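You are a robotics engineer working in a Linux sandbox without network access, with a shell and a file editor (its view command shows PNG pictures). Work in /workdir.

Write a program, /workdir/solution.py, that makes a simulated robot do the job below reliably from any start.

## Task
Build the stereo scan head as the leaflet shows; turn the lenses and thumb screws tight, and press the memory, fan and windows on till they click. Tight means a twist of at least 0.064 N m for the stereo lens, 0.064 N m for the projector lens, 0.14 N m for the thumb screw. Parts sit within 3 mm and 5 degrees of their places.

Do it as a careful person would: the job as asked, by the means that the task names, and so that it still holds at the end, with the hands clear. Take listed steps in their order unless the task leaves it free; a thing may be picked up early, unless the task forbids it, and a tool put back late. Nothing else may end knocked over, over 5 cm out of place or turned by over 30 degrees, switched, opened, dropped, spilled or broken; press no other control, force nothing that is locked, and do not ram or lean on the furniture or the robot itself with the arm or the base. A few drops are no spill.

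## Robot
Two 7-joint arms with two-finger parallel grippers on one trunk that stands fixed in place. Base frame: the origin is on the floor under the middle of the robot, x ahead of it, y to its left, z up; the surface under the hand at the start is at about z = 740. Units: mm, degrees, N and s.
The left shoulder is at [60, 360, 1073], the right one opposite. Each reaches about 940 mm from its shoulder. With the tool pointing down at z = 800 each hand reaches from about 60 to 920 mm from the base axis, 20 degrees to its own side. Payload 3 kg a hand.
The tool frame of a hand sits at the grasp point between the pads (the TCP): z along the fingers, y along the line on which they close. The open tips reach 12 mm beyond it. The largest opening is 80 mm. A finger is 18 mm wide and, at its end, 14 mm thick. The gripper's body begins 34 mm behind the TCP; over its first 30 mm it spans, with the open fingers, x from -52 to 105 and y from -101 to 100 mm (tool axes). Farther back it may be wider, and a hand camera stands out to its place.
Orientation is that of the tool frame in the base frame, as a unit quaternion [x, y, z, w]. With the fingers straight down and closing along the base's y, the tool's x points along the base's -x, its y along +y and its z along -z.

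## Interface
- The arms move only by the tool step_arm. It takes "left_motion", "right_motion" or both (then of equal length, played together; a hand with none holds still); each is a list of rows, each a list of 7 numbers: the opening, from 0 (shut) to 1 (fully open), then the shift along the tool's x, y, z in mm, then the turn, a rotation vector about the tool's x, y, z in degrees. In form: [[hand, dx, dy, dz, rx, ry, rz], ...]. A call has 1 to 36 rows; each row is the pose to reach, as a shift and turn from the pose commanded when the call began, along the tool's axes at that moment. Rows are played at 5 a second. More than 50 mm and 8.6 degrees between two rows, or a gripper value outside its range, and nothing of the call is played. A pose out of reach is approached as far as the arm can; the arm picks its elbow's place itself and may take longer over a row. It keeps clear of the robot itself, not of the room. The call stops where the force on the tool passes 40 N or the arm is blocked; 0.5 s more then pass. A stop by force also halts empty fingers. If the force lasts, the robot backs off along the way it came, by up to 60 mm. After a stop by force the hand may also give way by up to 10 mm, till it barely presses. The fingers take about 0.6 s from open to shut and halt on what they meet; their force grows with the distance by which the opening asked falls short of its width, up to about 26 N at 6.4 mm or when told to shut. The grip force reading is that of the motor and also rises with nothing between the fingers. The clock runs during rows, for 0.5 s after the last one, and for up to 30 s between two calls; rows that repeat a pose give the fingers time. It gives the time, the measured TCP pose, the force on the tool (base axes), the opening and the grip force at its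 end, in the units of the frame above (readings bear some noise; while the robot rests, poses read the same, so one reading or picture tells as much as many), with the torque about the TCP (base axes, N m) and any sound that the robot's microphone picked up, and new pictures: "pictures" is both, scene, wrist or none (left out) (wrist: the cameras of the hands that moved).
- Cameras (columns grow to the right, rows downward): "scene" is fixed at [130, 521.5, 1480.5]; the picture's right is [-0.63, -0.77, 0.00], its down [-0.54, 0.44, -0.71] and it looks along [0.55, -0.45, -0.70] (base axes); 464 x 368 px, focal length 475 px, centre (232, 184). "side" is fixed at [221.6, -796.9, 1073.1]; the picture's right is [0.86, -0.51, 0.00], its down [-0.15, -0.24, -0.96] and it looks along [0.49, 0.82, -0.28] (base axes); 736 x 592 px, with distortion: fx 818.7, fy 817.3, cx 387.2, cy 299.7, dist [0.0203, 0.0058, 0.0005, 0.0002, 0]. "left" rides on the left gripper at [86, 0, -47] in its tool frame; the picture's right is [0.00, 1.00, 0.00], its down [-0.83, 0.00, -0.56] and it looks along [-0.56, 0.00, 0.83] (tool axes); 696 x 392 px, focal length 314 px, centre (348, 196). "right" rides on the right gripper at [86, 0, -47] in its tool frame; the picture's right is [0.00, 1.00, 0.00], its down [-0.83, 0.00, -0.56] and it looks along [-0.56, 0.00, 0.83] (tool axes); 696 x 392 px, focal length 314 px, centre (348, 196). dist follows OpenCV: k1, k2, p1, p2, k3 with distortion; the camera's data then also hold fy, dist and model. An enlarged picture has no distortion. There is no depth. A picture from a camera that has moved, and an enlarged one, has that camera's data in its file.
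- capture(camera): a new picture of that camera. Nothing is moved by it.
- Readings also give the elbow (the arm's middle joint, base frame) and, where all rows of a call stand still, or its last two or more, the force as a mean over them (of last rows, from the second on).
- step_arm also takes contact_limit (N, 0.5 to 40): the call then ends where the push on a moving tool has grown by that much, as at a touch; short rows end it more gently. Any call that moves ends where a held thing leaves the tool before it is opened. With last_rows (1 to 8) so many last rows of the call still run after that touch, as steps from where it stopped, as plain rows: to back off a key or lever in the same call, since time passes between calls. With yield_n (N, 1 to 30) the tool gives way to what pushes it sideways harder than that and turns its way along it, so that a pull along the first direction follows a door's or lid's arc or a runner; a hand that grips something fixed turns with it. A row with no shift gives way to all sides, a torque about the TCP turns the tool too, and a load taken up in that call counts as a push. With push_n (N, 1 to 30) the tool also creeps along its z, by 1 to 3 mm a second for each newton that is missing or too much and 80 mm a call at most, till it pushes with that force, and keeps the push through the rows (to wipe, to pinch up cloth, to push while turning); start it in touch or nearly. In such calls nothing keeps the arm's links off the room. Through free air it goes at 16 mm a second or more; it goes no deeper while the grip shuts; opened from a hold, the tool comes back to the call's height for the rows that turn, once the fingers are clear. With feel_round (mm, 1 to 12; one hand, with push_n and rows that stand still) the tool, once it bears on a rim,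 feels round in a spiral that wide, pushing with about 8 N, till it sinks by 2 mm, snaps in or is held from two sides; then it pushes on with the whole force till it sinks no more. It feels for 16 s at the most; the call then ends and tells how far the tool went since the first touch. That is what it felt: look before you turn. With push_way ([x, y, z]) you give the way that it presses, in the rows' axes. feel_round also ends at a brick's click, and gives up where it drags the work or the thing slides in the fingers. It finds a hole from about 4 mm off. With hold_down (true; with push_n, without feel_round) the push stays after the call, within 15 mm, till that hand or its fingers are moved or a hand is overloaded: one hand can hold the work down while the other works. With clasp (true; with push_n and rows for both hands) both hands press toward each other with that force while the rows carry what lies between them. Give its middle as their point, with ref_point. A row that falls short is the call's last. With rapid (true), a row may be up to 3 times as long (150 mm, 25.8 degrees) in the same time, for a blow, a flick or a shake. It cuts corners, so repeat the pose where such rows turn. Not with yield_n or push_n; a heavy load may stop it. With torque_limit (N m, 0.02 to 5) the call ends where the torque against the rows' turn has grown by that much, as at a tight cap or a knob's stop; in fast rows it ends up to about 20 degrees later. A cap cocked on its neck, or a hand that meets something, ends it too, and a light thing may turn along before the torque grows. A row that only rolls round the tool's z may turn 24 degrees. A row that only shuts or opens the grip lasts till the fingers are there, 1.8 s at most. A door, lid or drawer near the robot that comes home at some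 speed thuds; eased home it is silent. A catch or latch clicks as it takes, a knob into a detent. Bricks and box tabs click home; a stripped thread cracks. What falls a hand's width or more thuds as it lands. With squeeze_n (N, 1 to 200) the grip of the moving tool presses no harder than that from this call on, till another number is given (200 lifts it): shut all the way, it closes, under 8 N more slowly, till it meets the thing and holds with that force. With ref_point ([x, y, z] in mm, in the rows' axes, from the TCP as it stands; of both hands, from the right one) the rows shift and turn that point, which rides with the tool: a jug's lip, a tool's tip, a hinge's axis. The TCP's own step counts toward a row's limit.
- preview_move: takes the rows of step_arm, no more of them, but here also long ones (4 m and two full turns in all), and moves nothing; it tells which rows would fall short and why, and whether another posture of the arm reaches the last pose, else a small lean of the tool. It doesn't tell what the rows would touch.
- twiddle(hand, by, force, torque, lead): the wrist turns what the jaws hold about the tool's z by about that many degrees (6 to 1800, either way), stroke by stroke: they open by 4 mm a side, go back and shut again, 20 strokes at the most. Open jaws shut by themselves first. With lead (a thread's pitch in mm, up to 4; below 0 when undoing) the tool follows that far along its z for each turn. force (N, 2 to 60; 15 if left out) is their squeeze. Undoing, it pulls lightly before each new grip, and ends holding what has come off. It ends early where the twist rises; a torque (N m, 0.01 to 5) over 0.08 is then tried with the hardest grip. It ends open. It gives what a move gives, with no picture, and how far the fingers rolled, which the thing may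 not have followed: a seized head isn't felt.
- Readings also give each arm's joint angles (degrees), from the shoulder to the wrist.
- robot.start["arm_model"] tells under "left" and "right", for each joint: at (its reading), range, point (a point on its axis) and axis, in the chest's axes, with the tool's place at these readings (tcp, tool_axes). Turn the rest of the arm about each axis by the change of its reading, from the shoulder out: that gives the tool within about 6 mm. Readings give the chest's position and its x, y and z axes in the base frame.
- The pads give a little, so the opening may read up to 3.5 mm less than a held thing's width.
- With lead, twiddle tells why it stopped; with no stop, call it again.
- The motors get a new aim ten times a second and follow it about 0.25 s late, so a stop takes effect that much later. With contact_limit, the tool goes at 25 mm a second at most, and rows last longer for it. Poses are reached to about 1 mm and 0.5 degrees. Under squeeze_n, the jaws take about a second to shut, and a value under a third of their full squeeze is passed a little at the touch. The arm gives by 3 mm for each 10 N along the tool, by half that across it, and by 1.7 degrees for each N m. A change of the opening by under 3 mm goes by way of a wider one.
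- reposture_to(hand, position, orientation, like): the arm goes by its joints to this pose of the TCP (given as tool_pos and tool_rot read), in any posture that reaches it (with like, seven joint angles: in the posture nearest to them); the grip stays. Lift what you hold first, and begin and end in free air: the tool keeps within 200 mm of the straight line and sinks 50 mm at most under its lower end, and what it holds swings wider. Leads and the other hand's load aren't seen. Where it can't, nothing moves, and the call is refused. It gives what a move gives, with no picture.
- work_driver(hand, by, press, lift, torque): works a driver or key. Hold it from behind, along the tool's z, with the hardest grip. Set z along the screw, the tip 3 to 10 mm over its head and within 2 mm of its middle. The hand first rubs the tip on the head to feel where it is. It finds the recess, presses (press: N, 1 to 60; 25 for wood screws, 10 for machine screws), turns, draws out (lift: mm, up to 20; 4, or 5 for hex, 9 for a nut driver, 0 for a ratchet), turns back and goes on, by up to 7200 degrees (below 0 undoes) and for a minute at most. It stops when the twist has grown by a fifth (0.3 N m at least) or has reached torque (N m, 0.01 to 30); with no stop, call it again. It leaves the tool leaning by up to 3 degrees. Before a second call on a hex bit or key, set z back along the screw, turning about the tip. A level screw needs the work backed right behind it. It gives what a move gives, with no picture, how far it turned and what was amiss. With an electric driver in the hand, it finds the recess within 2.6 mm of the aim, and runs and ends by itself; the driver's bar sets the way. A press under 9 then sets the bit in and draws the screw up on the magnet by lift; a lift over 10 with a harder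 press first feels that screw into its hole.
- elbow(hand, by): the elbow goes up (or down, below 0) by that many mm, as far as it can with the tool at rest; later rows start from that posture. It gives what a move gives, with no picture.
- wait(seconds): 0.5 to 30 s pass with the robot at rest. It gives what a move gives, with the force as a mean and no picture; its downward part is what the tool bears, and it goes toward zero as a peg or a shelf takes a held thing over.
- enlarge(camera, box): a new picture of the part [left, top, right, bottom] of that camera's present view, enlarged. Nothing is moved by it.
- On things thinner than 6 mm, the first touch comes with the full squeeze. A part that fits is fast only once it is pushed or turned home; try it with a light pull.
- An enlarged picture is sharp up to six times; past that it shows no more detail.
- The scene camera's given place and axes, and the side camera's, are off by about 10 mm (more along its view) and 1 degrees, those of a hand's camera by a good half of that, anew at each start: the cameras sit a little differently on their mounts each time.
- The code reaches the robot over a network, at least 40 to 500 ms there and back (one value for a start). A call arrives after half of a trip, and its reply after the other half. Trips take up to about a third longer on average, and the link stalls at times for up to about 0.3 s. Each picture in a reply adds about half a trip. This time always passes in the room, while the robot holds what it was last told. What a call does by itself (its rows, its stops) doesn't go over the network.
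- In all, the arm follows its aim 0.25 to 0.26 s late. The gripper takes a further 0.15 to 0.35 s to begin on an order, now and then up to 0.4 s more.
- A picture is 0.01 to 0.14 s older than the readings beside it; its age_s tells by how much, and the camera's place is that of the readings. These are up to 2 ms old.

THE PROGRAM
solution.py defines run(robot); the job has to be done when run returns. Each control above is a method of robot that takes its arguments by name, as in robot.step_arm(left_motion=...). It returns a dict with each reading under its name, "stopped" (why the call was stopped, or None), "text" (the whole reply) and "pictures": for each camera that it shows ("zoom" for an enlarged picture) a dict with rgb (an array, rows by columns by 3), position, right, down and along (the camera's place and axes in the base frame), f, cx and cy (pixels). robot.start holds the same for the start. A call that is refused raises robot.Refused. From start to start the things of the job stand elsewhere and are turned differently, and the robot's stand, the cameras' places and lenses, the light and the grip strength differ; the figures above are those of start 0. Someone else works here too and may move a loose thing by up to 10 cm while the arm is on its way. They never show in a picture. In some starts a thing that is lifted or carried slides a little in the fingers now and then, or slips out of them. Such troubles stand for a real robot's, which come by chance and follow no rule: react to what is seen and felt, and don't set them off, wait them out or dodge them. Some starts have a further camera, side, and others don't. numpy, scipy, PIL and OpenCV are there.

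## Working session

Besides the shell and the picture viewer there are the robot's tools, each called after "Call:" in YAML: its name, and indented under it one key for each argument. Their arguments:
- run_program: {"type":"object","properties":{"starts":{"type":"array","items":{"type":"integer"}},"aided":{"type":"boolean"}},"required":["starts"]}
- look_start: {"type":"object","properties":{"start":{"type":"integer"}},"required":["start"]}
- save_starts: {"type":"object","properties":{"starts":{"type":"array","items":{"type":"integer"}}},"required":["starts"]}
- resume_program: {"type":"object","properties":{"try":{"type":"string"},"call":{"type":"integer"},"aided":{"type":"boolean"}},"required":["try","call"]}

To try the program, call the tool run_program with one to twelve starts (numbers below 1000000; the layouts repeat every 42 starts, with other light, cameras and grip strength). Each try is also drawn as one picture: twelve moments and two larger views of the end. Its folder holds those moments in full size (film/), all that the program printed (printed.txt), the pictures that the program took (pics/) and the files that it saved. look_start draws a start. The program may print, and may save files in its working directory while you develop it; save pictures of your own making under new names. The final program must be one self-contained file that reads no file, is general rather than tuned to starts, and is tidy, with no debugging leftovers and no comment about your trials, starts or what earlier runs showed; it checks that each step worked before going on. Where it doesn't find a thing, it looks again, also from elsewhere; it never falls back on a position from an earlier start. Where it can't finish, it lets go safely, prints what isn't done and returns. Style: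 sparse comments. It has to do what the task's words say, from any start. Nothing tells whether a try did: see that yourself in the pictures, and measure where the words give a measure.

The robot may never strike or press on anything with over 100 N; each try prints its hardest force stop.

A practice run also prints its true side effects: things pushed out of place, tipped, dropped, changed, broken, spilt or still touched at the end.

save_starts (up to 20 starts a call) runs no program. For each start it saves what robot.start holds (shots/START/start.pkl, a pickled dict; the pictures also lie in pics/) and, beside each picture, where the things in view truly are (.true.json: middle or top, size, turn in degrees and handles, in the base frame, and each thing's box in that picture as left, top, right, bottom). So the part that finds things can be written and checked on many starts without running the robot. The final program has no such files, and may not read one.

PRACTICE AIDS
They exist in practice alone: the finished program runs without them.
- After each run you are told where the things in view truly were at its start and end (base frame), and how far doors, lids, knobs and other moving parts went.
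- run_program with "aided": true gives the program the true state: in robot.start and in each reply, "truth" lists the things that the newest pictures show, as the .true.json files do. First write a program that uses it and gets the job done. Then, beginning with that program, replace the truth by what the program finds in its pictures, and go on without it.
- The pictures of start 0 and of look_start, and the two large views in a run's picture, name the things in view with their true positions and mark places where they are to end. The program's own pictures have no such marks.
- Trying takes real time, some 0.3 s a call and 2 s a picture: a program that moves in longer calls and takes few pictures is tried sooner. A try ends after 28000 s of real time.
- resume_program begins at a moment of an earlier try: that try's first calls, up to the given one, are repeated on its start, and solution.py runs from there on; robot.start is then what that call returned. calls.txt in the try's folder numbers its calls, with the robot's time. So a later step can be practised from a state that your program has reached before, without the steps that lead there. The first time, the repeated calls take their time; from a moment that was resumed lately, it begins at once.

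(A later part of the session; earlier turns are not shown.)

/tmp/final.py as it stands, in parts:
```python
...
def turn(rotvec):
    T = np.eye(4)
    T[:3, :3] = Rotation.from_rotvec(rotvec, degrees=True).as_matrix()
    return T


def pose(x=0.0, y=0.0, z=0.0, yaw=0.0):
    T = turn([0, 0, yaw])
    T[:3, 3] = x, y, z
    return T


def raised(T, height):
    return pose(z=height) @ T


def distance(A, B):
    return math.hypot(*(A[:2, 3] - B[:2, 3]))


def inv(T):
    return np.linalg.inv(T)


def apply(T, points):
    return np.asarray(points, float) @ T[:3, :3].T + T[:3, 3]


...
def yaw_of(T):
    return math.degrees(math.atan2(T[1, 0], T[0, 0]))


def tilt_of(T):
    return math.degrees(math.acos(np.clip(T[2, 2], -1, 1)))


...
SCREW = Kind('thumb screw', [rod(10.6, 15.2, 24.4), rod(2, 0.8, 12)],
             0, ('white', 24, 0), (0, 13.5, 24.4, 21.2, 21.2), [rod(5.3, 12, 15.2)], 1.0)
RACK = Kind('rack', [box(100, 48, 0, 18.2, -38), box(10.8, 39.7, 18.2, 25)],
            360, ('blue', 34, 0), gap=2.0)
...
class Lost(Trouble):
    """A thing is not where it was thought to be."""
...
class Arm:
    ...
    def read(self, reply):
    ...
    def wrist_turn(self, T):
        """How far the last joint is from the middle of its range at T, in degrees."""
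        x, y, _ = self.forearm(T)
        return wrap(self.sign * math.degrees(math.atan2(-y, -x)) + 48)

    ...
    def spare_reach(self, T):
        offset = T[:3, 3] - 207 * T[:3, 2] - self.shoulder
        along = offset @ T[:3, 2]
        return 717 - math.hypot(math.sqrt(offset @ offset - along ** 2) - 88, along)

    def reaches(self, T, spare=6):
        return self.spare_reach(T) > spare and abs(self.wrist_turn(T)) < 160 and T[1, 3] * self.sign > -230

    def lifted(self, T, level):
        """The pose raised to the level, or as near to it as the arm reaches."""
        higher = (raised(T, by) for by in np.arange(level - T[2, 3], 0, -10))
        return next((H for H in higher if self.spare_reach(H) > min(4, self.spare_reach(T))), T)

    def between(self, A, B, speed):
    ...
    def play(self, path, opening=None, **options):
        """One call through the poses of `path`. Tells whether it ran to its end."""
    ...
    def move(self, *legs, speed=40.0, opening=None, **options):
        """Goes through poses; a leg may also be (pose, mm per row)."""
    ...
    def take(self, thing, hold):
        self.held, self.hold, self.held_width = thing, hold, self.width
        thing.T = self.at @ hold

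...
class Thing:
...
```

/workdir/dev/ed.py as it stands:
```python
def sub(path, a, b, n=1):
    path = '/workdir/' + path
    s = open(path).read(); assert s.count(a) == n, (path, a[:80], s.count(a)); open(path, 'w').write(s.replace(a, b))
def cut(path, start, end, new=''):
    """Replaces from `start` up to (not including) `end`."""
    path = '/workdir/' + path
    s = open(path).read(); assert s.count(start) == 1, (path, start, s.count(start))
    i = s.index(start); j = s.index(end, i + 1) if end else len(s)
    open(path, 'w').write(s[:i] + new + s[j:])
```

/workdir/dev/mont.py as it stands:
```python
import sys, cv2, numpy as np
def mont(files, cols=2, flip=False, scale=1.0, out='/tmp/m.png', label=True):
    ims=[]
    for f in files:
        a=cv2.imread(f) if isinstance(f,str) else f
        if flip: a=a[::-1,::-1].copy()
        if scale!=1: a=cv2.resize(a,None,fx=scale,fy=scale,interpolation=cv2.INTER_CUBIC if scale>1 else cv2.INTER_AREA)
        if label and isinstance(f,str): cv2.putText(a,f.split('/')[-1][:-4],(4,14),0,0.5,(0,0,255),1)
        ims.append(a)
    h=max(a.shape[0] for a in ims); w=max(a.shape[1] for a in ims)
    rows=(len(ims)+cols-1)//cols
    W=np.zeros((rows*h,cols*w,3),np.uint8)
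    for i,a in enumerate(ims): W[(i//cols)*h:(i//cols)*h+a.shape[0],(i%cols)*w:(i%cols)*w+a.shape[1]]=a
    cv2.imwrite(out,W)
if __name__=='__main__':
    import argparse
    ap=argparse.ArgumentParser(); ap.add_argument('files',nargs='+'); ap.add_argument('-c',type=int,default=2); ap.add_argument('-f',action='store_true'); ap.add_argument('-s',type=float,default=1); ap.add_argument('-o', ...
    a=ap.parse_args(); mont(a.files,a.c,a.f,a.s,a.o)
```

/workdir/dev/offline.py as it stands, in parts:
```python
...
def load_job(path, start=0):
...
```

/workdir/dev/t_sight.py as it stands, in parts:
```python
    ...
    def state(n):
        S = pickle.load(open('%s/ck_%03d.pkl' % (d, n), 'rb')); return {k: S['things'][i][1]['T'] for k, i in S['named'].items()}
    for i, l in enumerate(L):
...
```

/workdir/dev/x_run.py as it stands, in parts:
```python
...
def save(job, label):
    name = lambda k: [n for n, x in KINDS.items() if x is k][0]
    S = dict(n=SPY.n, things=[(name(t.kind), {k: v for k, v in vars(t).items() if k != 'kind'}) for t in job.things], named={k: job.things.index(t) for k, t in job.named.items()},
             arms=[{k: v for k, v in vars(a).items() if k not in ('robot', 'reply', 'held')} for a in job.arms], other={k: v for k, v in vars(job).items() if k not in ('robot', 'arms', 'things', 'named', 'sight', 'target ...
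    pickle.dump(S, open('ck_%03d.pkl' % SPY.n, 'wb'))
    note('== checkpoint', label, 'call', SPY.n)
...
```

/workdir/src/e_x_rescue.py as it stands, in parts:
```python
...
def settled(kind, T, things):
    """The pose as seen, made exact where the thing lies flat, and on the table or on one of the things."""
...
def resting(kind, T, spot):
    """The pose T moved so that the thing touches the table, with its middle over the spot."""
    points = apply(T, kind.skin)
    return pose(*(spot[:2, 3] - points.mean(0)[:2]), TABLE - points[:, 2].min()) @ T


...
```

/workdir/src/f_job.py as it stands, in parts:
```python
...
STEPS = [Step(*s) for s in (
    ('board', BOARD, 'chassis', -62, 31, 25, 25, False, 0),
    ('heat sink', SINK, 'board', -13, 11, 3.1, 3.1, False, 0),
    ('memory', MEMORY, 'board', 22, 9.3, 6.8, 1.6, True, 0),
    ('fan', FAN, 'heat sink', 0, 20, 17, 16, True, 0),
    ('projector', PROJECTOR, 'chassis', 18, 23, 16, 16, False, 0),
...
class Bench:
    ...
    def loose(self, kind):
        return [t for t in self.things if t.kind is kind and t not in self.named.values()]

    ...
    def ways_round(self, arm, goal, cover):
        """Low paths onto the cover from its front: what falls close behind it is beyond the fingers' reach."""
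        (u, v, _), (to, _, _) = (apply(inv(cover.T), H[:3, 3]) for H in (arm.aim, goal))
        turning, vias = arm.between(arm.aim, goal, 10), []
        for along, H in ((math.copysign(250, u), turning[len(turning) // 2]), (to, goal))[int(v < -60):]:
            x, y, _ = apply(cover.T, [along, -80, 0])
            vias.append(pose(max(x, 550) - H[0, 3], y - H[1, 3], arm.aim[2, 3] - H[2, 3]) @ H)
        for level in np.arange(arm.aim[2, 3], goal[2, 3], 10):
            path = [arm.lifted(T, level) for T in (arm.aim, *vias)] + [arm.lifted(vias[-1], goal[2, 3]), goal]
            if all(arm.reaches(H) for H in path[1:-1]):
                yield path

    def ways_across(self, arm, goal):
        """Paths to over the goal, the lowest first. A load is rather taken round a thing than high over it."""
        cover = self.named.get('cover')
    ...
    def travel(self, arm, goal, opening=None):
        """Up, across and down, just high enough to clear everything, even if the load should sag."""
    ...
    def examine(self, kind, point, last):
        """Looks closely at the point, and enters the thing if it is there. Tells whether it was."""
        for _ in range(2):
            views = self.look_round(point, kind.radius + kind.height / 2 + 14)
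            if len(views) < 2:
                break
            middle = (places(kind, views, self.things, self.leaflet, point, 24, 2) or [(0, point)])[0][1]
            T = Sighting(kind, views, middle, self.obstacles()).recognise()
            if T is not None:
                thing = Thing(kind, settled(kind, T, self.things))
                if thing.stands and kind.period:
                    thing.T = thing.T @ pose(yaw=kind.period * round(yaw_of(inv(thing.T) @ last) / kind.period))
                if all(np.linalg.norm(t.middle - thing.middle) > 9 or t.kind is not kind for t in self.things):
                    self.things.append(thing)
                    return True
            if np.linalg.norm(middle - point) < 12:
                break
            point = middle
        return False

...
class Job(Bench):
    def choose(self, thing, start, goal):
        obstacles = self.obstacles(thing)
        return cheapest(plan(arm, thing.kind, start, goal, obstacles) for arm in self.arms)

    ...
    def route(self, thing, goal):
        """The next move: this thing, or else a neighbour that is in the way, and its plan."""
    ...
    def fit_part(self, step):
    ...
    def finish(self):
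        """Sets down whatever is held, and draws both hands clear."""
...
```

```bash
cd /workdir; cat dev/offline.py dev/x_run.py dev/build.py dev/e_drop.py; cat dev/t_map.py
```

```text
import glob, json, pickle, types, sys
exec(''.join(open(f).read() for f in sorted(glob.glob('/workdir/src/*.py'))))
np.set_printoptions(precision=2, suppress=True, linewidth=200)
note = print
KINDS = {n: x for n, x in list(globals().items()) if isinstance(x, Kind)}
def load_job(path, start=0):
    S = pickle.load(open(path, 'rb'))
    job = Job(types.SimpleNamespace(start=pickle.load(open('/workdir/shots/%d/start.pkl' % start, 'rb'))))
    for n, d in S['things']:
        t = Thing(KINDS[n], d['T']); vars(t).update(d); job.things.append(t)
    job.named = {k: job.things[i] for k, i in S['named'].items()}
    for a, d in zip(job.arms, S['arms']): vars(a).update(d)
    vars(job).update(S['other'])
    return job
def load_view(path):
    picture, mount, blockers, fits = pickle.load(open(path, 'rb'))
    v = View(picture, mount, blockers); v.fits = fits
    return v
def draw(v, items, scale=1):
    im = cv2.resize(v.rgb.astype(np.uint8)[:, :, ::-1], None, fx=scale, fy=scale, interpolation=cv2.INTER_CUBIC)
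    for model, T in items:
        for p in Edges(model, T, v).uv:
            cv2.circle(im, tuple(int(x) for x in np.round(((p + 0.5) * scale - 0.5) * 16)), 14, (255, 0, 255), -1, cv2.LINE_AA, 4)
    return im
sys.path.insert(0, '/workdir/dev')
from mont import mont
import pickle, base64, time, traceback, zlib
np.set_printoptions(precision=2, suppress=True, linewidth=200)
LOG = open('log.txt', 'w')
def note(*a):
    print(*['%.2f' % x if isinstance(x, float) else x for x in a], file=LOG, flush=True)
class Spy:
    def __init__(self, robot, n=0):
        self._r, self.start, self.n = robot, robot.start, n
        self.Refused = robot.Refused
    def __getattr__(self, name):
        f = getattr(self._r, name)
        def call(**k):
            r = f(**k); self.n += 1
            side = k.get('hand') or k.get('camera') or ('left' if 'left_motion' in k else 'right')
            opts = {a: b for a, b in k.items() if 'motion' not in a and a not in ('hand', 'camera', 'push_way', 'box')}
            rows = k.get(side + '_motion')
            words = [l for l in r['text'].split('\n') if l and not any(l.startswith(p) for p in ('left joints', 'right joints', 'clock', 'left_', 'right_', 'chest', 'truth'))] if name not in ('enlarge', 'capture') else []
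            if side + '_tool_pos' in r and name not in ('enlarge', 'capture'):
                note('   #%d %s %s %s %s t=%.0f j=%s p=%s F=%s M=%.3f g=%.0f w=%.1f %s' % (self.n, name, side[0], len(rows) if rows else '', opts or '', r['clock'], ','.join('%.0f' % j for j in r[side + '_joint angles']), np.array(r[side + '_tool_pos']),
                     np.array(r[side + '_wrist_force']), r[side + '_wrist_torque'][2], r[side + '_gripper_force'], r[side + '_width'], ' | '.join(words)[:700]))
            return r
        return call
_init = View.__init__
VIEWS = []
def _keep(self, picture, mount, blockers=()):
    _init(self, picture, mount, blockers); self.picture = picture; self.no = SPY.n; VIEWS.extend([] if WATCH else [self])
View.__init__ = _keep
_sure = Sighting.sure
def _shown(self, T):
    out = _sure(self, T); ims = []
    for v in self.views:
        a = v.picture['rgb'][:, :, ::-1].copy()
        for p in Edges(self.look.model, T, v).uv: cv2.circle(a, tuple(int(x) for x in np.round(p * 16)), 14, (255, 0, 255), -1, cv2.LINE_AA, 4)
        for q in np.linspace(0, 1, 20): cv2.circle(a, tuple(int(x) for x in v.project(apply(T, [0, 0, self.kind.height + 8 * q]))), 2, (0, 255, 255), -1)
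        h, w = a.shape[:2]; ims.append(cv2.resize(a[:, (w - h) // 2:(w + h) // 2] if self.kind.radius < 100 else a, (260, 260), interpolation=cv2.INTER_AREA))
    cv2.imwrite('s%03d.jpg' % SPY.n, np.hstack(ims))
    pickle.dump((self.kind.name, [(v.picture, v.mount, v.blockers) for v in self.views], self.point, T), open('s%03d.pkl' % SPY.n, 'wb'))
    note('   picture s%03d' % SPY.n, 'accepted' if out is not None else 'rejected')
    return out
Sighting.sure = _shown
_seek = Bench.seek
def _saved_seek(self, kind, last):
    if WATCH: self.lost = (kind.name, last); save(self, 'seek')
    return _seek(self, kind, last)
Bench.seek = _saved_seek
_route = Job.route
def _saved_route(self, thing, goal):
    if not thing.stands: save(self, 'route')
    return _route(self, thing, goal)
Job.route = _saved_route
_fit = fit
def fit(model, T, views, *a, **k):
    out = _fit(model, T, views, *a, **k)
    if WATCH and any(x.model is model for x in KINDS.values()):
        v = views[-1]
        name = [n for n, x in globals().items() if isinstance(x, Kind) and x.model is model]
        d = inv(T) @ out
        note('      fit #%d' % v.no, name, 'moved', d[:3, 3], rotvec_of(d), 'support %.2f %.2f' % support(model, out, views))
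        if not hasattr(v, 'drawn'): v.drawn = v.picture['rgb'][:, :, ::-1].copy()
        for p in Edges(model, out, v).uv:
            cv2.circle(v.drawn, tuple(int(x) for x in np.round(p * 16)), 14, (255, 0, 255), -1, cv2.LINE_AA, 4)
        cv2.imwrite('v%03d.jpg' % v.no, v.drawn)
        v.fits = getattr(v, 'fits', []) + [(name, T, out)]
        pickle.dump((v.picture, v.mount, v.blockers, v.fits), open('v%03d.pkl' % v.no, 'wb'))
    return out
WATCH = False
KINDS = {n: x for n, x in list(globals().items()) if isinstance(x, Kind)}
def save(job, label):
    name = lambda k: [n for n, x in KINDS.items() if x is k][0]
    S = dict(n=SPY.n, things=[(name(t.kind), {k: v for k, v in vars(t).items() if k != 'kind'}) for t in job.things], named={k: job.things.index(t) for k, t in job.named.items()},
             arms=[{k: v for k, v in vars(a).items() if k not in ('robot', 'reply', 'held')} for a in job.arms], other={k: v for k, v in vars(job).items() if k not in ('robot', 'arms', 'things', 'named', 'sight', 'target') and not callable(v)})
    pickle.dump(S, open('ck_%03d.pkl' % SPY.n, 'wb'))
    note('== checkpoint', label, 'call', SPY.n)
def restore(job, S):
    for n, d in S['things']:
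        t = Thing(KINDS[n], d['T']); vars(t).update(d); job.things.append(t)
    job.named = {k: job.things[i] for k, i in S['named'].items()}
    for a, d in zip(job.arms, S['arms']): vars(a).update(d)
    vars(job).update(S['other']); SPY.n = S['n']
def run(robot):
    global SPY, WATCH
    SPY = Spy(robot)
    job = Job(SPY)
    job.lost = None
    try:
        if STATE: restore(job, pickle.loads(zlib.decompress(base64.b64decode(STATE))))
        else:
            job.survey()
            for t in job.things: note(t.kind.name, t.T[:3, 3], yaw_of(t.T))
            note('leaflet', job.leaflet[:3, 3], yaw_of(job.leaflet))
            save(job, 'survey')
            pickle.dump([(v.picture, v.mount, v.blockers) for v in VIEWS], open('survey.pkl', 'wb'))
        WATCH = True
        if STATE and job.lost and SEEK: job.seek([k for k in KINDS.values() if k.name == job.lost[0]][0], job.lost[-1])
        if 'experiment' in globals(): return experiment(job)
        for step in STEPS[:LAST]:
            if step.name not in job.named:
                job.fit_part(step); save(job, step.name)
        job.finish()
    except Exception as e:
        note(traceback.format_exc()); print(len(job.named), repr(e)[:150])
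import glob, sys, base64, zlib
src = ''.join(open(f).read() for f in sorted(glob.glob('/workdir/src/*.py')))
state, last, extras = None, 99, []
for a in sys.argv[1:]:
    if a.endswith('.pkl'): state = base64.b64encode(zlib.compress(open(a, 'rb').read())).decode()
    elif a == 'seek': pass
    elif a.isdigit(): last = int(a)
    else: extras.append(a)
if extras: src += '\nSTATE = %r\nLAST = %d\nSEEK = %r\n' % (state, last, 'seek' in sys.argv)
for extra in extras:
    src += '\n\n' + open(extra).read()
open('/workdir/solution.py', 'w').write(src.rstrip() + '\n')
compile(src, 's', 'exec')
POS = {0: [496, 162, 1066], 1: [547, 222, 1072], 2: [522, 235, 1014], 3: [530, 198, 1065], 4: [581, 276, 1013], 5: [544, 227, 1088], 6: [553, 211, 1003], 7: [644, 194, 1039], 8: [622, 255, 1104], 9: [477, 228, 1089], 10: [503, 147, 1007], 11: [604, 260, 1085], 12: [622, 221, 1006], 13: [576, 305, 1040], 14: [487, 167, 1028], 15: [583, 254, 1085], 16: [577, 147, 1103], 17: [507, 203, 1015], 18: [659, 148, 1090], 19: [634, 189, 1069]}

ORDERS = [['board*', 'memory*', 'heat sink*', 'fan*'], ['projector*', 'slide*', 'projector lens*'], ['left camera*', 'cartridge*', 'texture camera*', 'left lens*'],
          ['cover', 'left screw*', 'right screw*'], ['cover*', 'left red window*', 'white window*', 'green window*']]
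def experiment(job):
    start = SPY._r.start
    n = min(POS, key=lambda k: np.linalg.norm(np.array(POS[k]) - start['left_tool_pos']))
    rng = np.random.default_rng(int(abs(start['left_wrist_force'][0]) * 1000) + n)
    pending = []
    def sight(arm, step, spin):
        if pending:
            pending.pop()
            thing, base = arm.held, job.named[step.base]
            hover = raised(base.T @ pose(step.u, 0, 0, spin), 110 if thing.kind is COVER else step.entry + 35) @ inv(arm.hold)
            H = hover.copy(); t = rng.uniform(0.15, 0.8)
            H[:2, 3] += (1 - t) * (arm.aim - hover)[:2, 3]
            if thing.kind is not COVER:
                for _ in range(20):
                    L = pose(*H[:3, 3]) @ turn(unit(np.r_[rng.normal(size=2), 0]) * rng.choice([40, 55, 65])) @ pose(*-H[:3, 3]) @ H
                    if stance_cost(arm, [L], 80, job.obstacles(thing), 25)[0] + awkward(arm, [L])[0] < 2: H = L; break
            while job.obstacles(thing).clearance(apply(H @ arm.hold, thing.kind.skin)) < 25: H = raised(H, 5)
            job.travel(arm, H)
            arm.held = None
            arm.grip(80)
            note('DROP', thing.kind.name, thing.middle, tilt_of(thing.T))
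            raise Lost('dropped on purpose')
        return Job.sight(job, arm, step, spin)
    job.sight = sight
    for name in ORDERS[n % 5]:
        step, = [s for s in STEPS if s.name == name.rstrip('*')]
        pending[:] = [1] * name.endswith('*')
        if step.base not in job.named: continue
        try:
            job.fit_part(step); save(job, step.name); print('done', name)
        except Trouble as e:
            note('TROUBLE', traceback.format_exc()); print('failed', name, e); job.finish()
    job.finish()
import os; os.environ['OMP_NUM_THREADS']=os.environ['OPENBLAS_NUM_THREADS']='1'
exec(open('/workdir/dev/offline.py').read())
job = load_job(sys.argv[1]); kind = KINDS[sys.argv[2]]
job.things = [t for t in job.things if t in job.named.values() or t.kind is RACK]
C = job.named['chassis'].T; obstacles = job.obstacles()
ATT = {'down': turn([180, 0, 0]), 'lean': turn([0, -61, 0]), 'side': turn([0, -90, 0]), 'up': np.eye(4)}
US, VS = (-160, -60, 40, 150), (-140, -110, -85, -65, -53, 53, 65, 85, 110, 140)
def one(a):
    name, u, v = a; rng = np.random.default_rng(abs(hash((u, v))) % 1000)
    T = resting(kind, pose(yaw=rng.uniform(0, 360)) @ ATT[name], C @ pose(u, v))
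    if obstacles.clearance(apply(raised(T, 1), kind.skin)[None])[0] < 0: return ' '
    thing = Thing(kind, T)
    if 'square' in globals(): T = square(kind, T, C)
    ways = list(pinches(kind, T))
    cost = min([w.cost for arm in job.arms for w in pickups(arm, T, ways, obstacles)], default=None)
    if cost is not None: return 'o' if cost < 8 else 'p'
    ways = list(scoops(kind, T))
    return 's' if any(pickups(arm, T, ways, obstacles) for arm in job.arms) else 'X'
print('chassis', C[:3, 3])
with multiprocessing.Pool(2) as pool:
    out = {n: np.array(pool.map(one, [(n, u, v) for v in VS for u in US])).reshape(len(VS), -1) for n in sys.argv[3:]}
print('     ', *['%-18s' % n for n in out])
for i, v in reversed(list(enumerate(VS))): print('%5d' % v, *[' '.join(out[n][i]) + ' ' for n in out])
```

```bash
cd /workdir; cat dev/t_places.py dev/final.py dev/brief.sh; cat dev/drops.py
```

```text
import os; os.environ['OMP_NUM_THREADS']=os.environ['OPENBLAS_NUM_THREADS']='1'
exec(open('/workdir/dev/drops.py').read())
import time, multiprocessing
cv2.setNumThreads(1)
def one(p):
    D = load_drop(p); kind = KINDS[D['kind']]; t = D['truth']; job = D['job']
    t0 = time.time()
    found = places(kind, D['wide'], job.things, job.leaflet, np.r_[D['last'][:2], TABLE + 15], 240, 6)
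    s = '%-10s %s %.0fs ' % (D['kind'], D['path'], time.time() - t0)
    if t:
        d = [np.linalg.norm(q - t['centre']) for _, q in found]
        s += 'rank %s seen %d ' % (np.argmin(d) if d and min(d) < 20 else '-', sum(v.shows(np.array([t['centre']]))[0] for v in D['wide'])) + ' '.join('%.2f(%.0f)' % (f[0], x) for f, x in zip(found, d))
        if D['close']:
            fine = places(kind, D['close'], job.things, job.leaflet, np.array(t['centre']) + [5, -5, 3], 20, 2)
            s += ' | fine ' + ' '.join('%.2f(%.1f)' % (f[0], np.linalg.norm(f[1] - t['centre'])) for f in fine)
    else: s += ' '.join('%.2f%s' % (f[0], f[1].astype(int)) for f in found)
    ims = []
    for v in D['wide']:
        a = v.rgb.astype(np.uint8)[:, :, ::-1].copy()
        for i, (_, q) in enumerate(found): cv2.putText(a, str(i), tuple(int(x) for x in v.project(q)), 0, 0.8, (255, 0, 255), 2)
        ims.append(np.vstack([a, np.repeat(np.uint8(np.clip(strangeness(kind, v, job.things, job.leaflet), 0, 1) * 255)[..., None], 3, 2)]))
    if ims: cv2.imwrite('/tmp/rec/w%s.png' % D['path'], np.hstack(ims))
    return s
todo = []
for p in PATHS:
    D = pickle.load(open(p, 'rb'))
    if (len(sys.argv) < 2 or D['kind'] in sys.argv[1:]) and not (D['truth'] and D['truth']['centre'][2] < 700): todo.append((D['kind'], p))
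with multiprocessing.Pool(2) as pool:
    for r in pool.imap(one, [p for _, p in sorted(todo)]): print(r, flush=True)
"""Writes the tidy solution.py and lints it."""
import ast, glob, re, sys, collections, builtins
src = ''.join(open(f).read() for f in sorted(glob.glob('/workdir/src/*.py')))
src = re.sub(r'(?m)^ *note\(.*\)\n', '', src).rstrip() + '\n'
assert not re.search(r'\bnote\(', src)
open(sys.argv[1] if len(sys.argv) > 1 else '/workdir/solution.py', 'w').write(src)
tree = ast.parse(src)
loads = collections.Counter(n.id for n in ast.walk(tree) if isinstance(n, ast.Name) and isinstance(n.ctx, ast.Load))
attrs = collections.Counter(n.attr for n in ast.walk(tree) if isinstance(n, ast.Attribute) and isinstance(n.ctx, ast.Load))
top = set(dir(builtins))
for n in tree.body:
    names = [n.name] if isinstance(n, (ast.FunctionDef, ast.ClassDef)) else [a.asname or a.name for a in n.names] if isinstance(n, (ast.Import, ast.ImportFrom)) else \
        [x.id for t in getattr(n, 'targets', []) for x in ast.walk(t) if isinstance(x, ast.Name)]
    for name in names:
        if name in top: print('redefined', name)
        top.add(name)
        if not loads[name] and name != 'run': print('unused', name)
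for n in ast.walk(tree):
    if isinstance(n, ast.ClassDef):
        for m in n.body:
            if isinstance(m, ast.FunctionDef) and not attrs[m.name] and not m.name.startswith('__'): print('unused method', n.name, m.name)
    if isinstance(n, ast.Attribute) and isinstance(n.ctx, ast.Store) and not attrs[n.attr]: print('unused attribute', n.attr, n.lineno)
funcs = [f for n in tree.body for f in ([n] if isinstance(n, ast.FunctionDef) else [m for m in n.body if isinstance(m, ast.FunctionDef)] if isinstance(n, ast.ClassDef) else [])]
for f in funcs:
    stored = {x.id for x in ast.walk(f) if isinstance(x, ast.Name) and isinstance(x.ctx, ast.Store)} | {x.arg for x in ast.walk(f) if isinstance(x, ast.arg)} \
        | {x.name for x in ast.walk(f) if isinstance(x, (ast.ExceptHandler, ast.FunctionDef)) and x.name and x is not f}
    used = {x.id for x in ast.walk(f) if isinstance(x, ast.Name) and isinstance(x.ctx, ast.Load)}
    if stored - used - {'_', 'self'}: print('unused local', f.name, stored - used - {'_', 'self'})
    if used - stored - top: print('undefined', f.name, used - stored - top)
    if stored & top: print('shadows', f.name, stored & top)
lines = src.split('\n')
for i, l in enumerate(lines):
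    if len(l) > 120 or l != l.rstrip(): print('line', i + 1)
    if l.startswith('# ------') and (lines[i - 1] or lines[i - 2] or not lines[i - 3]): print('spacing', i + 1)
print(len(lines), 'lines')
#!/bin/bash
# brief.sh TRY: the log without plain calls
awk '/^   #/{c=$1; if ($0 ~ /stopped|heard: [^s]|short|out of reach/) {sub(/ j=[-0-9,]*/,""); gsub(/  */," "); print substr($0,1,'${2:-210}')}; next} /fit #|^ *File|^    |checkpoint|in hand 0.[6-9]| sag |level/{next} {gsub(/  */," "); gsub(/array/,""); print c, substr($0,1,170)}' /workdir/runs/$1/log.txt | sed -n '/leaflet/,$p' | tail -n +2
exec(open('/workdir/dev/offline.py').read())
def load_drop(path):
    D = pickle.load(open(path, 'rb')); D['path'] = path.split('/')[-2][:3] + '_' + path.split('start')[1].replace('/drop_', '_')[:-4]
    for k in ('wide', 'close'): D[k] = [View(*x) for x in D[k]]
    job = Job(types.SimpleNamespace(start=pickle.load(open('/workdir/shots/0/start.pkl', 'rb'))))
    for n, T in D['things']:
        if n.startswith('blob'):
            r, h = map(float, n.split('_')[1:3]); k = Kind('blob', [rod(r, 0, max(h, 1))], 0, ('any', 0, 0))
        else: k = KINDS[n]
        job.things.append(Thing(k, T))
    job.leaflet = D['leaflet']; job.named = {'chassis': job.things[0]}; D['job'] = job
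    return D
PATHS = sorted(glob.glob('/workdir/runs/*/drop_*.pkl'))
```

```bash
cd /workdir; mkdir -p /tmp/rec; timeout 500 python3 dev/t_places.py SCREW BEAM_LENS WHITE 2>&1 | tail -30
```

```text
BEAM_LENS  027_11_07 0s rank 0 seen 3 0.50(9) 0.22(43) 0.21(82) 0.17(128) | fine 0.31(7.9)
BEAM_LENS  027_14_09 0s rank 1 seen 3 0.53(76) 0.39(5) 0.34(118) 0.18(190) | fine 0.21(7.7)
BEAM_LENS  027_16_08 0s rank 0 seen 3 0.38(4) 0.23(182) 0.17(187) 0.17(87) | fine 0.19(1.7)
BEAM_LENS  027_17_05 0s rank 0 seen 3 0.50(5) 0.25(152) 0.22(199) 0.21(231) | fine 0.44(8.8)
SCREW      027_10_00 0s rank 0 seen 3 0.57(11) 0.32(75) 0.25(116) 0.19(106) | fine 0.33(3.3) 0.07(30.4)
SCREW      027_10_01 0s 0.57[555  17 742] 0.24[663 -12 760] 0.22[675 -48 760] 0.21[651 137 766]
SCREW      027_11_01 0s rank 0 seen 3 0.59(6) 0.19(69) 0.19(92) 0.18(100) | fine 0.37(5.1) 0.09(34.0)
SCREW      027_11_14 1s 0.45[837 234 748] 0.45[627 342 748] 0.30[687 216 742] 0.28[711 144 820]
SCREW      027_12_13 0s 0.45[785  59 748] 0.25[791  71 778] 0.24[803  35 772] 0.21[653  95 766]
SCREW      027_13_06 0s rank 0 seen 3 0.39(1) 0.25(183) 0.21(219) 0.20(164) | fine 0.25(3.7)
SCREW      027_13_12 0s 0.35[641 277 748] 0.24[677 199 766] 0.23[773 307 742] 0.22[839 223 754]
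SCREW      027_14_01 1s 0.47[818 130 748] 0.37[602 130 754] 0.34[584 160 754] 0.32[566 130 742]
SCREW      027_14_14 0s rank 3 seen 3 0.41(182) 0.35(202) 0.32(111) 0.32(7) | fine 0.18(1.7) 0.07(32.2) 0.05(33.7)
SCREW      027_16_03 0s 0.25[811 -10 778] 0.24[685 109 778] 0.23[667  31 760] 0.22[667 -16 766]
SCREW      027_16_06 0s rank 0 seen 3 0.42(11) 0.23(68) 0.22(102) 0.21(34) | fine 0.21(3.3) 0.10(32.8)
WHITE      027_10_10 1s 0.33[760  47 766] 0.22[562  23 748] 0.22[778   5 742] 0.19[670 -18 766]
WHITE      027_11_09 0s 0.48[617 357 742] 0.16[587 285 742] 0.16[581 333 766] 0.15[707 165 754]
WHITE      027_12_09 1s 0.20[629 170 760] 0.17[809 266 766] 0.17[641 398 742] 0.15[647 128 814]
WHITE      027_13_08 1s 0.24[644 274 742] 0.17[662 202 760] 0.16[650 142 766] 0.16[758 304 748]
WHITE      027_14_13 1s 0.29[573 146 748] 0.23[687  14 760] 0.21[693  92 766] 0.18[693 -57 766]
WHITE      027_16_09 1s 0.24[695 123 766] 0.19[707 171 760] 0.17[665  33 760] 0.16[677 -14 766]
WHITE      027_17_06 1s 0.37[774  81 742] 0.20[666 -62 766] 0.18[804 -62 778] 0.15[660 105 766]
```

```bash
cd /workdir; ls runs/038_start67 runs/038_start62 | tr '\n' ' ' | fold -w 200 | head -30; grep -nE "checkpoint" runs/038_start62/log.txt | tail -8; grep -nE "checkpoint" runs/038_start67/log.txt | tail -6
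```

```text
runs/038_start62: calls.txt ck_036.pkl ck_057.pkl ck_073.pkl ck_096.pkl ck_114.pkl ck_132.pkl ck_148.pkl ck_170.pkl ck_187.pkl ck_233.pkl ck_275.pkl ck_324.pkl ck_343.pkl ck_361.pkl ck_390.pkl ck_453.
pkl ck_463.pkl ck_478.pkl film.png log.txt printed.txt s478.jpg s478.pkl solution.py v038.jpg v038.pkl v042.jpg v042.pkl v045.jpg v045.pkl v046.jpg v046.pkl v057.jpg v057.pkl v060.jpg v060.pkl v063.jp
g v063.pkl v066.jpg v066.pkl v067.jpg v067.pkl v073.jpg v073.pkl v078.jpg v078.pkl v083.jpg v083.pkl v086.jpg v086.pkl v087.jpg v087.pkl v096.jpg v096.pkl v099.jpg v099.pkl v102.jpg v102.pkl v105.jpg 
v105.pkl v106.jpg v106.pkl v114.jpg v114.pkl v116.jpg v116.pkl v120.jpg v120.pkl v123.jpg v123.pkl v124.jpg v124.pkl v132.jpg v132.pkl v134.jpg v134.pkl v137.jpg v137.pkl v140.jpg v140.pkl v141.jpg v1
41.pkl v148.jpg v148.pkl v150.jpg v150.pkl v155.jpg v155.pkl v158.jpg v158.pkl v159.jpg v159.pkl v170.jpg v170.pkl v172.jpg v172.pkl v174.jpg v174.pkl v177.jpg v177.pkl v180.jpg v180.pkl v181.jpg v181
.pkl v187.jpg v187.pkl v189.jpg v189.pkl v196.jpg v196.pkl v199.jpg v199.pkl v200.jpg v200.pkl v207.jpg v207.pkl v233.jpg v233.pkl v235.jpg v235.pkl v238.jpg v238.pkl v241.jpg v241.pkl v242.jpg v242.p
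kl v251.jpg v251.pkl v275.jpg v275.pkl v278.jpg v278.pkl v282.jpg v282.pkl v285.jpg v285.pkl v286.jpg v286.pkl v299.jpg v299.pkl v324.jpg v324.pkl v326.jpg v326.pkl v331.jpg v331.pkl v334.jpg v334.pkl
 v335.jpg v335.pkl v343.jpg v343.pkl v345.jpg v345.pkl v351.jpg v351.pkl v354.jpg v354.pkl v355.jpg v355.pkl v361.jpg v361.pkl v365.jpg v365.pkl v367.jpg v367.pkl v376.jpg v376.pkl v379.jpg v379.pkl v
382.jpg v382.pkl v390.jpg v390.pkl v393.jpg v393.pkl v396.jpg v396.pkl v399.jpg v399.pkl v400.jpg v400.pkl v407.jpg v407.pkl v453.jpg v453.pkl v455.jpg v455.pkl v459.jpg v459.pkl  runs/038_start67: ca
lls.txt ck_036.pkl ck_051.pkl ck_071.pkl ck_093.pkl ck_109.pkl ck_123.pkl ck_155.pkl ck_189.pkl ck_210.pkl ck_226.pkl ck_270.pkl ck_316.pkl ck_362.pkl ck_380.pkl ck_398.pkl ck_420.pkl ck_487.pkl ck_49
7.pkl film.png log.txt printed.txt s1000.jpg s1000.pkl s1006.jpg s1006.pkl s1012.jpg s1012.pkl s136.jpg s136.pkl s510.jpg s510.pkl s516.jpg s516.pkl s520.jpg s520.pkl s526.jpg s526.pkl s532.jpg s532.p
kl s538.jpg s538.pkl s544.jpg s544.pkl s550.jpg s550.pkl s562.jpg s562.pkl s568.jpg s568.pkl s574.jpg s574.pkl s580.jpg s580.pkl s592.jpg s592.pkl s598.jpg s598.pkl s604.jpg s604.pkl s610.jpg s610.pkl
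 s616.jpg s616.pkl s622.jpg s622.pkl s628.jpg s628.pkl s634.jpg s634.pkl s646.jpg s646.pkl s656.jpg s656.pkl s664.jpg s664.pkl s672.jpg s672.pkl s680.jpg s680.pkl s689.jpg s689.pkl s695.jpg s695.pkl s
709.jpg s709.pkl s715.jpg s715.pkl s721.jpg s721.pkl s727.jpg s727.pkl s732.jpg s732.pkl s746.jpg s746.pkl s752.jpg s752.pkl s758.jpg s758.pkl s771.jpg s771.pkl s777.jpg s777.pkl s786.jpg s786.pkl s79
2.jpg s792.pkl s798.jpg s798.pkl s804.jpg s804.pkl s811.jpg s811.pkl s823.jpg s823.pkl s829.jpg s829.pkl s835.jpg s835.pkl s841.jpg s841.pkl s847.jpg s847.pkl s853.jpg s853.pkl s859.jpg s859.pkl s867.
jpg s867.pkl s880.jpg s880.pkl s886.jpg s886.pkl s892.jpg s892.pkl s898.jpg s898.pkl s904.jpg s904.pkl s910.jpg s910.pkl s922.jpg s922.pkl s928.jpg s928.pkl s934.jpg s934.pkl s940.jpg s940.pkl s946.jp
g s946.pkl s952.jpg s952.pkl s958.jpg s958.pkl s970.jpg s970.pkl s976.jpg s976.pkl s982.jpg s982.pkl s988.jpg s988.pkl s994.jpg s994.pkl solution.py v038.jpg v038.pkl v041.jpg v041.pkl v044.jpg v044.p
kl v045.jpg v045.pkl v051.jpg v051.pkl v054.jpg v054.pkl v059.jpg v059.pkl v062.jpg v062.pkl v063.jpg v063.pkl v071.jpg v071.pkl v076.jpg v076.pkl v079.jpg v079.pkl v082.jpg v082.pkl v083.jpg v083.pkl
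 v086.jpg v086.pkl v093.jpg v093.pkl v095.jpg v095.pkl v098.jpg v098.pkl v101.jpg v101.pkl v102.jpg v102.pkl v109.jpg v109.pkl v112.jpg v112.pkl v116.jpg v116.pkl v119.jpg v119.pkl v120.jpg v120.pkl v
139.jpg v139.pkl v143.jpg v143.pkl v146.jpg v146.pkl v147.jpg v147.pkl v155.jpg v155.pkl v158.jpg v158.pkl v161.jpg v161.pkl v164.jpg v164.pkl v171.jpg v171.pkl v174.jpg v174.pkl v177.jpg v177.pkl v17
8.jpg v178.pkl v189.jpg v189.pkl v192.jpg v192.pkl v195.jpg v195.pkl v198.jpg v198.pkl v199.jpg v199.pkl v210.jpg v210.pkl v212.jpg v212.pkl v215.jpg v215.pkl v218.jpg v218.pkl v219.jpg v219.pkl v226.
jpg v226.pkl v228.jpg v228.pkl v231.jpg v231.pkl v234.jpg v234.pkl v235.jpg v235.pkl v245.jpg v245.pkl v270.jpg v270.pkl v273.jpg v273.pkl v276.jpg v276.pkl v279.jpg v279.pkl v280.jpg v280.pkl v290.jp
g v290.pkl v316.jpg v316.pkl v319.jpg v319.pkl v324.jpg v324.pkl v327.jpg v327.pkl v328.jpg v328.pkl v336.jpg v336.pkl v362.jpg v362.pkl v365.jpg v365.pkl v369.jpg v369.pkl v372.jpg v372.pkl v373.jpg 
v373.pkl v380.jpg v380.pkl v382.jpg v382.pkl v388.jpg v388.pkl v391.jpg v391.pkl v392.jpg v392.pkl v398.jpg v398.pkl v402.jpg v402.pkl v404.jpg v404.pkl v408.jpg v408.pkl v411.jpg v411.pkl v420.jpg v4
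20.pkl v423.jpg v423.pkl v426.jpg v426.pkl v429.jpg v429.pkl v430.jpg v430.pkl v441.jpg v441.pkl v487.jpg v487.pkl v489.jpg v489.pkl v493.jpg v493.pkl 355:== checkpoint left lens call 275
412:== checkpoint right lens call 324
437:== checkpoint cartridge call 343
462:== checkpoint texture camera call 361
498:== checkpoint cover call 390
569:== checkpoint left screw call 453
583:== checkpoint seek call 463
596:== checkpoint route call 478
458:== checkpoint right lens call 362
483:== checkpoint cartridge call 380
508:== checkpoint texture camera call 398
536:== checkpoint cover call 420
611:== checkpoint left screw call 487
625:== checkpoint seek call 497
```

```bash
cd /workdir; python3 - <<'E'
exec(open('dev/ed.py').read())
sub('src/f_job.py', """                    thing.T = thing.T @ pose(yaw=kind.period * round(yaw_of(inv(thing.T) @ last) / kind.period))
""", """                    thing.T = thing.T @ pose(yaw=kind.period * round(yaw_of(inv(thing.T) @ last) / kind.period))
                elif abs(thing.T[2, 2]) > 0.9999 and not kind.period:
                    thing.T = thing.T @ pose(yaw=yaw_of(inv(thing.T) @ self.named['chassis'].T))
""")
E
cat > dev/t_round.py <<'E'
import os; os.environ['OMP_NUM_THREADS']=os.environ['OPENBLAS_NUM_THREADS']='1'
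exec(open('/workdir/dev/offline.py').read())
import multiprocessing, time
note = lambda *a: None
def one(run):
    n = [int(l.split()[-1]) for l in open(run + '/log.txt') if l.startswith('== checkpoint cover')][0]
    job = load_job('%s/ck_%03d.pkl' % (run, n)); out = [run + ' chassis %s' % job.named['chassis'].T[:2, 3]]
    for step in STEPS[14:]:
        goal = job.named[step.base].T @ pose(step.u, 0, step.rest)
        thing = min(job.loose(step.kind), key=lambda t: job.choose(t, t.T, goal).cost if t.kind is SCREW else distance(t.T, goal))
        for _ in range(2):
            t, way = job.route(thing, goal)
            if distance(way.goal, goal) < 1: break
            thing.T = way.goal
        arm = way.arm; arm.at = arm.aim = raised(thing.T @ way.grasp, 25); arm.width = way.width; arm.take(thing, inv(way.grasp))
        legs = []
        arm.move = lambda *l, **k: legs.extend([x[0] if isinstance(x, tuple) else x for x in l]) or True
        t0 = time.time(); job.travel(arm, raised(way.goal, 35 + step.entry - step.rest) @ way.grasp)
        C = inv(job.named['chassis'].T)
        allp = [T for A, B in zip([arm.aim] + legs, legs) for T in arm.between(A, B, 10)]
        out.append('  %-16s %s %.1fs reach %.0f turn %.0f ' % (step.name, arm.side, time.time() - t0, min(arm.spare_reach(T) for T in allp), max(abs(arm.wrist_turn(T)) for T in allp)) + ' '.join(str(np.round((C @ H @ arm.hold)[:3, 3]).astype(int).tolist()).replace(' ', '') for H in legs))
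        arm.held = None; thing.T = goal; job.named[step.name] = thing
    return '\n'.join(out)
with multiprocessing.Pool(2) as pool:
    for r in pool.imap(one, sys.argv[1:]): print(r, flush=True)
E
timeout 500 python3 dev/t_round.py runs/038_start6[2-7]
```

```text
runs/038_start62 chassis [686.37 -10.37]
  left screw       left 0.0s reach 42 turn 6 [-313,123,61] [-250,-79,61] [-170,-79,61] [-170,-79,124] [-170,1,124] [-170,1,124]
  right screw      left 0.1s reach 11 turn 21 [-273,120,71] [-249,-79,71] [170,-79,71] [170,-79,124] [170,1,124] [170,1,124]
  left red window  left 0.0s reach 128 turn 7 [-334,-127,75] [-125,-79,75] [-125,-79,124] [-125,1,124] [-125,1,124]
  white window     left 0.1s reach 46 turn 7 [-414,115,75] [-250,-79,75] [18,-79,75] [18,-79,124] [18,1,124] [18,1,124]
  green window     left 0.2s reach 43 turn 38 [-232,22,134] [-72,90,134] [58,1,134] [58,1,124]
  right red window left 0.1s reach 9 turn 5 [-421,-111,75] [125,-79,75] [125,-79,124] [125,1,124] [125,1,124]
runs/038_start63 chassis [662.57  -3.17]
  left screw       left 0.0s reach 38 turn 4 [-381,139,61] [-250,-80,61] [-170,-80,61] [-170,-80,124] [-169,0,124] [-169,0,124]
  right screw      left 0.1s reach 8 turn 11 [-343,151,61] [-250,-80,61] [170,-81,61] [170,-81,124] [171,-1,124] [171,-1,124]
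  left red window  left 0.1s reach 149 turn 8 [-406,-23,75] [-250,-80,75] [-125,-80,75] [-125,-80,124] [-124,0,124] [-124,0,124]
  white window     left 0.1s reach 93 turn 5 [-392,67,75] [-250,-80,75] [18,-81,75] [18,-81,124] [19,-1,124] [19,-1,124]
  green window     left 0.2s reach 111 turn 44 [-226,-10,134] [-76,-85,134] [59,-1,134] [59,-1,124]
  right red window left 0.1s reach 36 turn 6 [-414,-109,75] [125,-81,75] [125,-81,124] [126,-1,124] [126,-1,124]
runs/038_start64 chassis [642.96  -0.25]
  left screw       left 0.0s reach 14 turn 8 [-373,203,61] [-250,-81,61] [-170,-81,61] [-170,-81,124] [-170,-1,124] [-170,-1,124]
  right screw      left 0.1s reach 13 turn 15 [-333,204,61] [-250,-81,61] [170,-80,61] [170,-80,124] [170,0,124] [170,0,124]
  left red window  left 0.1s reach 176 turn 5 [-400,11,75] [-250,-81,75] [-125,-80,75] [-125,-80,124] [-125,0,124] [-125,0,124]
  white window     left 0.1s reach 66 turn 10 [-445,144,75] [-250,-81,75] [18,-80,75] [18,-80,124] [18,0,124] [18,0,124]
  green window     left 0.2s reach 88 turn 7 [-369,81,134] [58,0,134] [58,0,124]
  right red window left 0.1s reach 47 turn 5 [-410,-107,75] [125,-80,75] [125,-80,124] [125,0,124] [125,0,124]
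runs/038_start65 chassis [648.26  -1.34]
  left screw       left 0.0s reach 24 turn 9 [-282,222,61] [-250,-70,61] [-171,-79,61] [-171,-79,124] [-171,1,124] [-171,1,124]
  right screw      left 0.1s reach 12 turn 24 [-245,207,61] [-249,-70,61] [169,-80,61] [169,-80,124] [169,0,124] [169,0,124]
  left red window  left 0.1s reach 183 turn 6 [-390,59,95] [-250,-70,95] [-126,-79,95] [-126,-79,124] [-126,1,124] [-126,1,124]
  white window     left 0.1s reach 103 turn 3 [-369,143,95] [-250,-70,95] [17,-80,95] [17,-80,124] [17,0,124] [17,0,124]
  green window     left 0.2s reach 33 turn 11 [-332,219,134] [57,0,134] [57,0,124]
  right red window left 0.2s reach 31 turn 8 [-425,-21,95] [-250,-70,95] [124,-80,95] [124,-80,124] [124,0,124] [124,0,124]
runs/038_start66 chassis [647.23  -2.06]
  left screw       left 0.0s reach 35 turn 5 [-316,162,61] [-250,-81,61] [-170,-80,61] [-170,-80,124] [-170,0,124] [-170,0,124]
  right screw      left 0.1s reach 19 turn 20 [-276,161,61] [-250,-81,61] [170,-80,61] [170,-80,124] [170,0,124] [170,0,124]
  left red window  left 0.0s reach 166 turn 9 [-325,-57,75] [-250,-81,75] [-125,-80,75] [-125,-80,124] [-125,0,124] [-125,0,124]
  white window     left 0.1s reach 106 turn 7 [-418,54,75] [-250,-81,75] [18,-80,75] [18,-80,124] [18,0,124] [18,0,124]
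  green window     left 0.2s reach 85 turn 6 [-343,68,134] [58,0,134] [58,0,124]
  right red window left 0.1s reach 47 turn 5 [-413,-104,75] [125,-80,75] [125,-80,124] [125,0,124] [125,0,124]
runs/038_start67 chassis [681.52  27.92]
  left screw       left 0.0s reach 13 turn 76 [-253,206,61] [-250,-78,61] [-171,-77,61] [-171,-77,124] [-171,0,124] [-171,0,124]
  right screw      left 0.1s reach 12 turn 77 [-216,191,81] [-251,-80,81] [169,-79,81] [169,-79,124] [169,0,124] [169,0,124]
  left red window  left 0.1s reach 108 turn 49 [-240,49,75] [-251,-80,75] [-126,-80,75] [-126,-80,124] [-126,0,124] [-126,0,124]
  white window     left 0.1s reach 65 turn 6 [-384,88,75] [-251,-80,75] [17,-80,75] [17,-80,124] [17,0,124] [17,0,124]
  green window     left 0.2s reach 74 turn 6 [-299,36,134] [-107,57,134] [57,0,134] [57,0,124]
  right red window left 0.1s reach 41 turn 10 [-342,-128,75] [124,-80,75] [124,-80,124] [124,0,124] [124,0,124]
```

```bash
cd /workdir; python3 - <<'E'
exec(open('dev/ed.py').read())
sub('src/f_job.py', """        for level in np.arange(arm.aim[2, 3], goal[2, 3], 10):
            path = [arm.lifted(T, level) for T in (arm.aim, *vias)] + [arm.lifted(vias[-1], goal[2, 3]), goal]
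            if all(arm.reaches(H) for H in path[1:-1]):
                yield path
""", """        for level in np.arange(arm.aim[2, 3], goal[2, 3], 10):
            for top in (goal[2, 3], goal[2, 3] + 10):
                path = [arm.lifted(T, level) for T in (arm.aim, *vias)]
                path += [arm.lifted(T, top) for T in (vias[-1], goal)]
                if all(arm.reaches(H) for H in path[1:-1]):
                    yield path
""")
E
timeout 500 python3 dev/t_round.py runs/038_start6[2-9] runs/038_start7? runs/037_start2? | awk '/chassis/{print; next} {n=gsub(/\[/,"["); if (n<5 || $0 ~ /reach -?[0-5] /) print}'
```

```text
runs/038_start62 chassis [686.37 -10.37]
runs/038_start63 chassis [662.57  -3.17]
runs/038_start64 chassis [642.96  -0.25]
runs/038_start65 chassis [648.26  -1.34]
runs/038_start66 chassis [647.23  -2.06]
runs/038_start67 chassis [681.52  27.92]
runs/038_start68 chassis [689.21 -14.76]
runs/038_start69 chassis [704.89  10.36]
runs/038_start70 chassis [718.27  18.02]
runs/038_start71 chassis [652.38  16.81]
runs/038_start72 chassis [668.78   7.53]
runs/038_start73 chassis [649.64  -0.46]
runs/037_start20 chassis [686.32 -11.04]
runs/037_start21 chassis [660.42  -2.15]
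runs/037_start22 chassis [643.26  -0.54]
runs/037_start23 chassis [648.1   -1.53]
runs/037_start24 chassis [646.87  -2.54]
runs/037_start25 chassis [681.09  28.  ]
runs/037_start26 chassis [689.57 -15.21]
runs/037_start27 chassis [704.71  10.51]
runs/037_start28 chassis [717.59  17.58]
runs/037_start29 chassis [652.42  17.24]
```

```bash
cd /workdir; cat > dev/t_rack.py <<'E'
import os; os.environ['OMP_NUM_THREADS']=os.environ['OPENBLAS_NUM_THREADS']='1'
exec(open('/workdir/dev/offline.py').read())
import multiprocessing, time
note = lambda *a: None
def one(a):
    name, u, v, yaw = a
    job = load_job('runs/038_start67/ck_497.pkl'); rack, = job.loose(RACK)
    A = {'down': turn([180, 0, 0]), 'lean': turn([0, -61, 0]), 'side': turn([0, -90, 0])}[name]
    T = raised(resting(SCREW, pose(yaw=yaw) @ A, rack.T @ pose(u, v)), 18.2 + 0.8)
    T = settled(SCREW, T, job.things); thing = Thing(SCREW, T); job.things.append(thing)
    goal = job.named['cover'].T @ pose(170, 0, 67); t0 = time.time()
    try:
        t, way = job.route(thing, goal)
        return '%s low %.1f: %s %s cost %.1f handover %s loose %s final %s %.0fs' % (a, apply(T, SCREW.skin)[:, 2].min(), t.kind.name, way.arm.side, way.cost, bool(way.handover), way.loose, distance((way.handover or way).goal, goal) < 1, time.time() - t0)
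    except Trouble as e: return '%s %s' % (a, e)
with multiprocessing.Pool(2) as pool:
    for r in pool.imap(one, [('down', -20, 5, 0), ('down', -56, -10, 10), ('down', -75, 10, 0), ('lean', -40, 0, 0), ('lean', -60, 5, 100), ('side', -30, 8, 200)]): print(r, flush=True)
E
timeout 550 python3 dev/t_rack.py
```

```text
('down', -20, 5, 0) low 758.2: thumb screw left cost 5.8 handover True loose None final True 5s
('down', -56, -10, 10) low 758.2: thumb screw left cost 5.6 handover True loose None final True 6s
('down', -75, 10, 0) low 758.2: thumb screw left cost 6.1 handover True loose None final True 5s
('lean', -40, 0, 0) low 758.2: thumb screw left cost 8.1 handover False loose None final True 1s
('lean', -60, 5, 100) low 758.2: thumb screw left cost 15.1 handover True loose None final True 3s
('side', -30, 8, 200) low 758.2: thumb screw left cost 10.0 handover True loose None final True 5s
```

```bash
cd /workdir; cat > dev/e_lane.py <<'E'
def experiment(job):
    start = SPY._r.start
    rng = np.random.default_rng(int(abs(start['left_wrist_force'][0]) * 1000) + int(start['left_tool_pos'][0]))
    pending = []
    def sight(arm, step, spin):
        if pending:
            t = pending.pop()
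            thing, base = arm.held, job.named[step.base]
            hover = raised(base.T @ pose(step.u, 0, 0, spin), step.entry + 35) @ inv(arm.hold)
            legs = []
            arm.move = lambda *l, **k: legs.extend([x[0] if isinstance(x, tuple) else x for x in l]) or True
            job.travel(arm, hover); del arm.move
            path = [T for A, B in zip([arm.aim] + legs, legs) if not np.allclose(A, B) for T in arm.between(A, B, 22)]
            n = max(1, int(t * len(path)))
            arm.move(*path[:n], speed=23)
            arm.held = None
            arm.play(path[n:n + 4] + [path[n:n + 4][-1]] * 2 if t and path[n:] else [arm.aim] * 3, arm.width + 12)
            note('DROP', t, thing.kind.name, thing.middle, tilt_of(thing.T))
            raise Lost('dropped on purpose')
        return Job.sight(job, arm, step, spin)
    job.sight = sight
    def tighten(thing, step, goal):
        note('UNTIGHTENED', thing.T[:3, 3] - goal[:3, 3]); return True
    job.tighten = tighten
    windows = [s.name for s in STEPS[16:]]; unlucky = rng.choice(windows)
    for name, drops in [('cover', []), ('left screw', [rng.choice([0, 0, rng.uniform(0.1, 1)])]), ('right screw', [rng.uniform(0.2, 1)])] + [(w, [rng.uniform(0.3, 1)] * int(w == unlucky)) for w in windows]:
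        step, = [s for s in STEPS if s.name == name]
        pending[:] = drops
        try:
            job.fit_part(step); save(job, step.name)
        except Trouble as e:
            note('TROUBLE', traceback.format_exc()); print('failed', name, e); job.finish()
    job.finish()
STATIONS = STATIONS[:1]
E
python3 dev/build.py dev/x_run.py dev/e_lane.py
```

```text
(no output)
```

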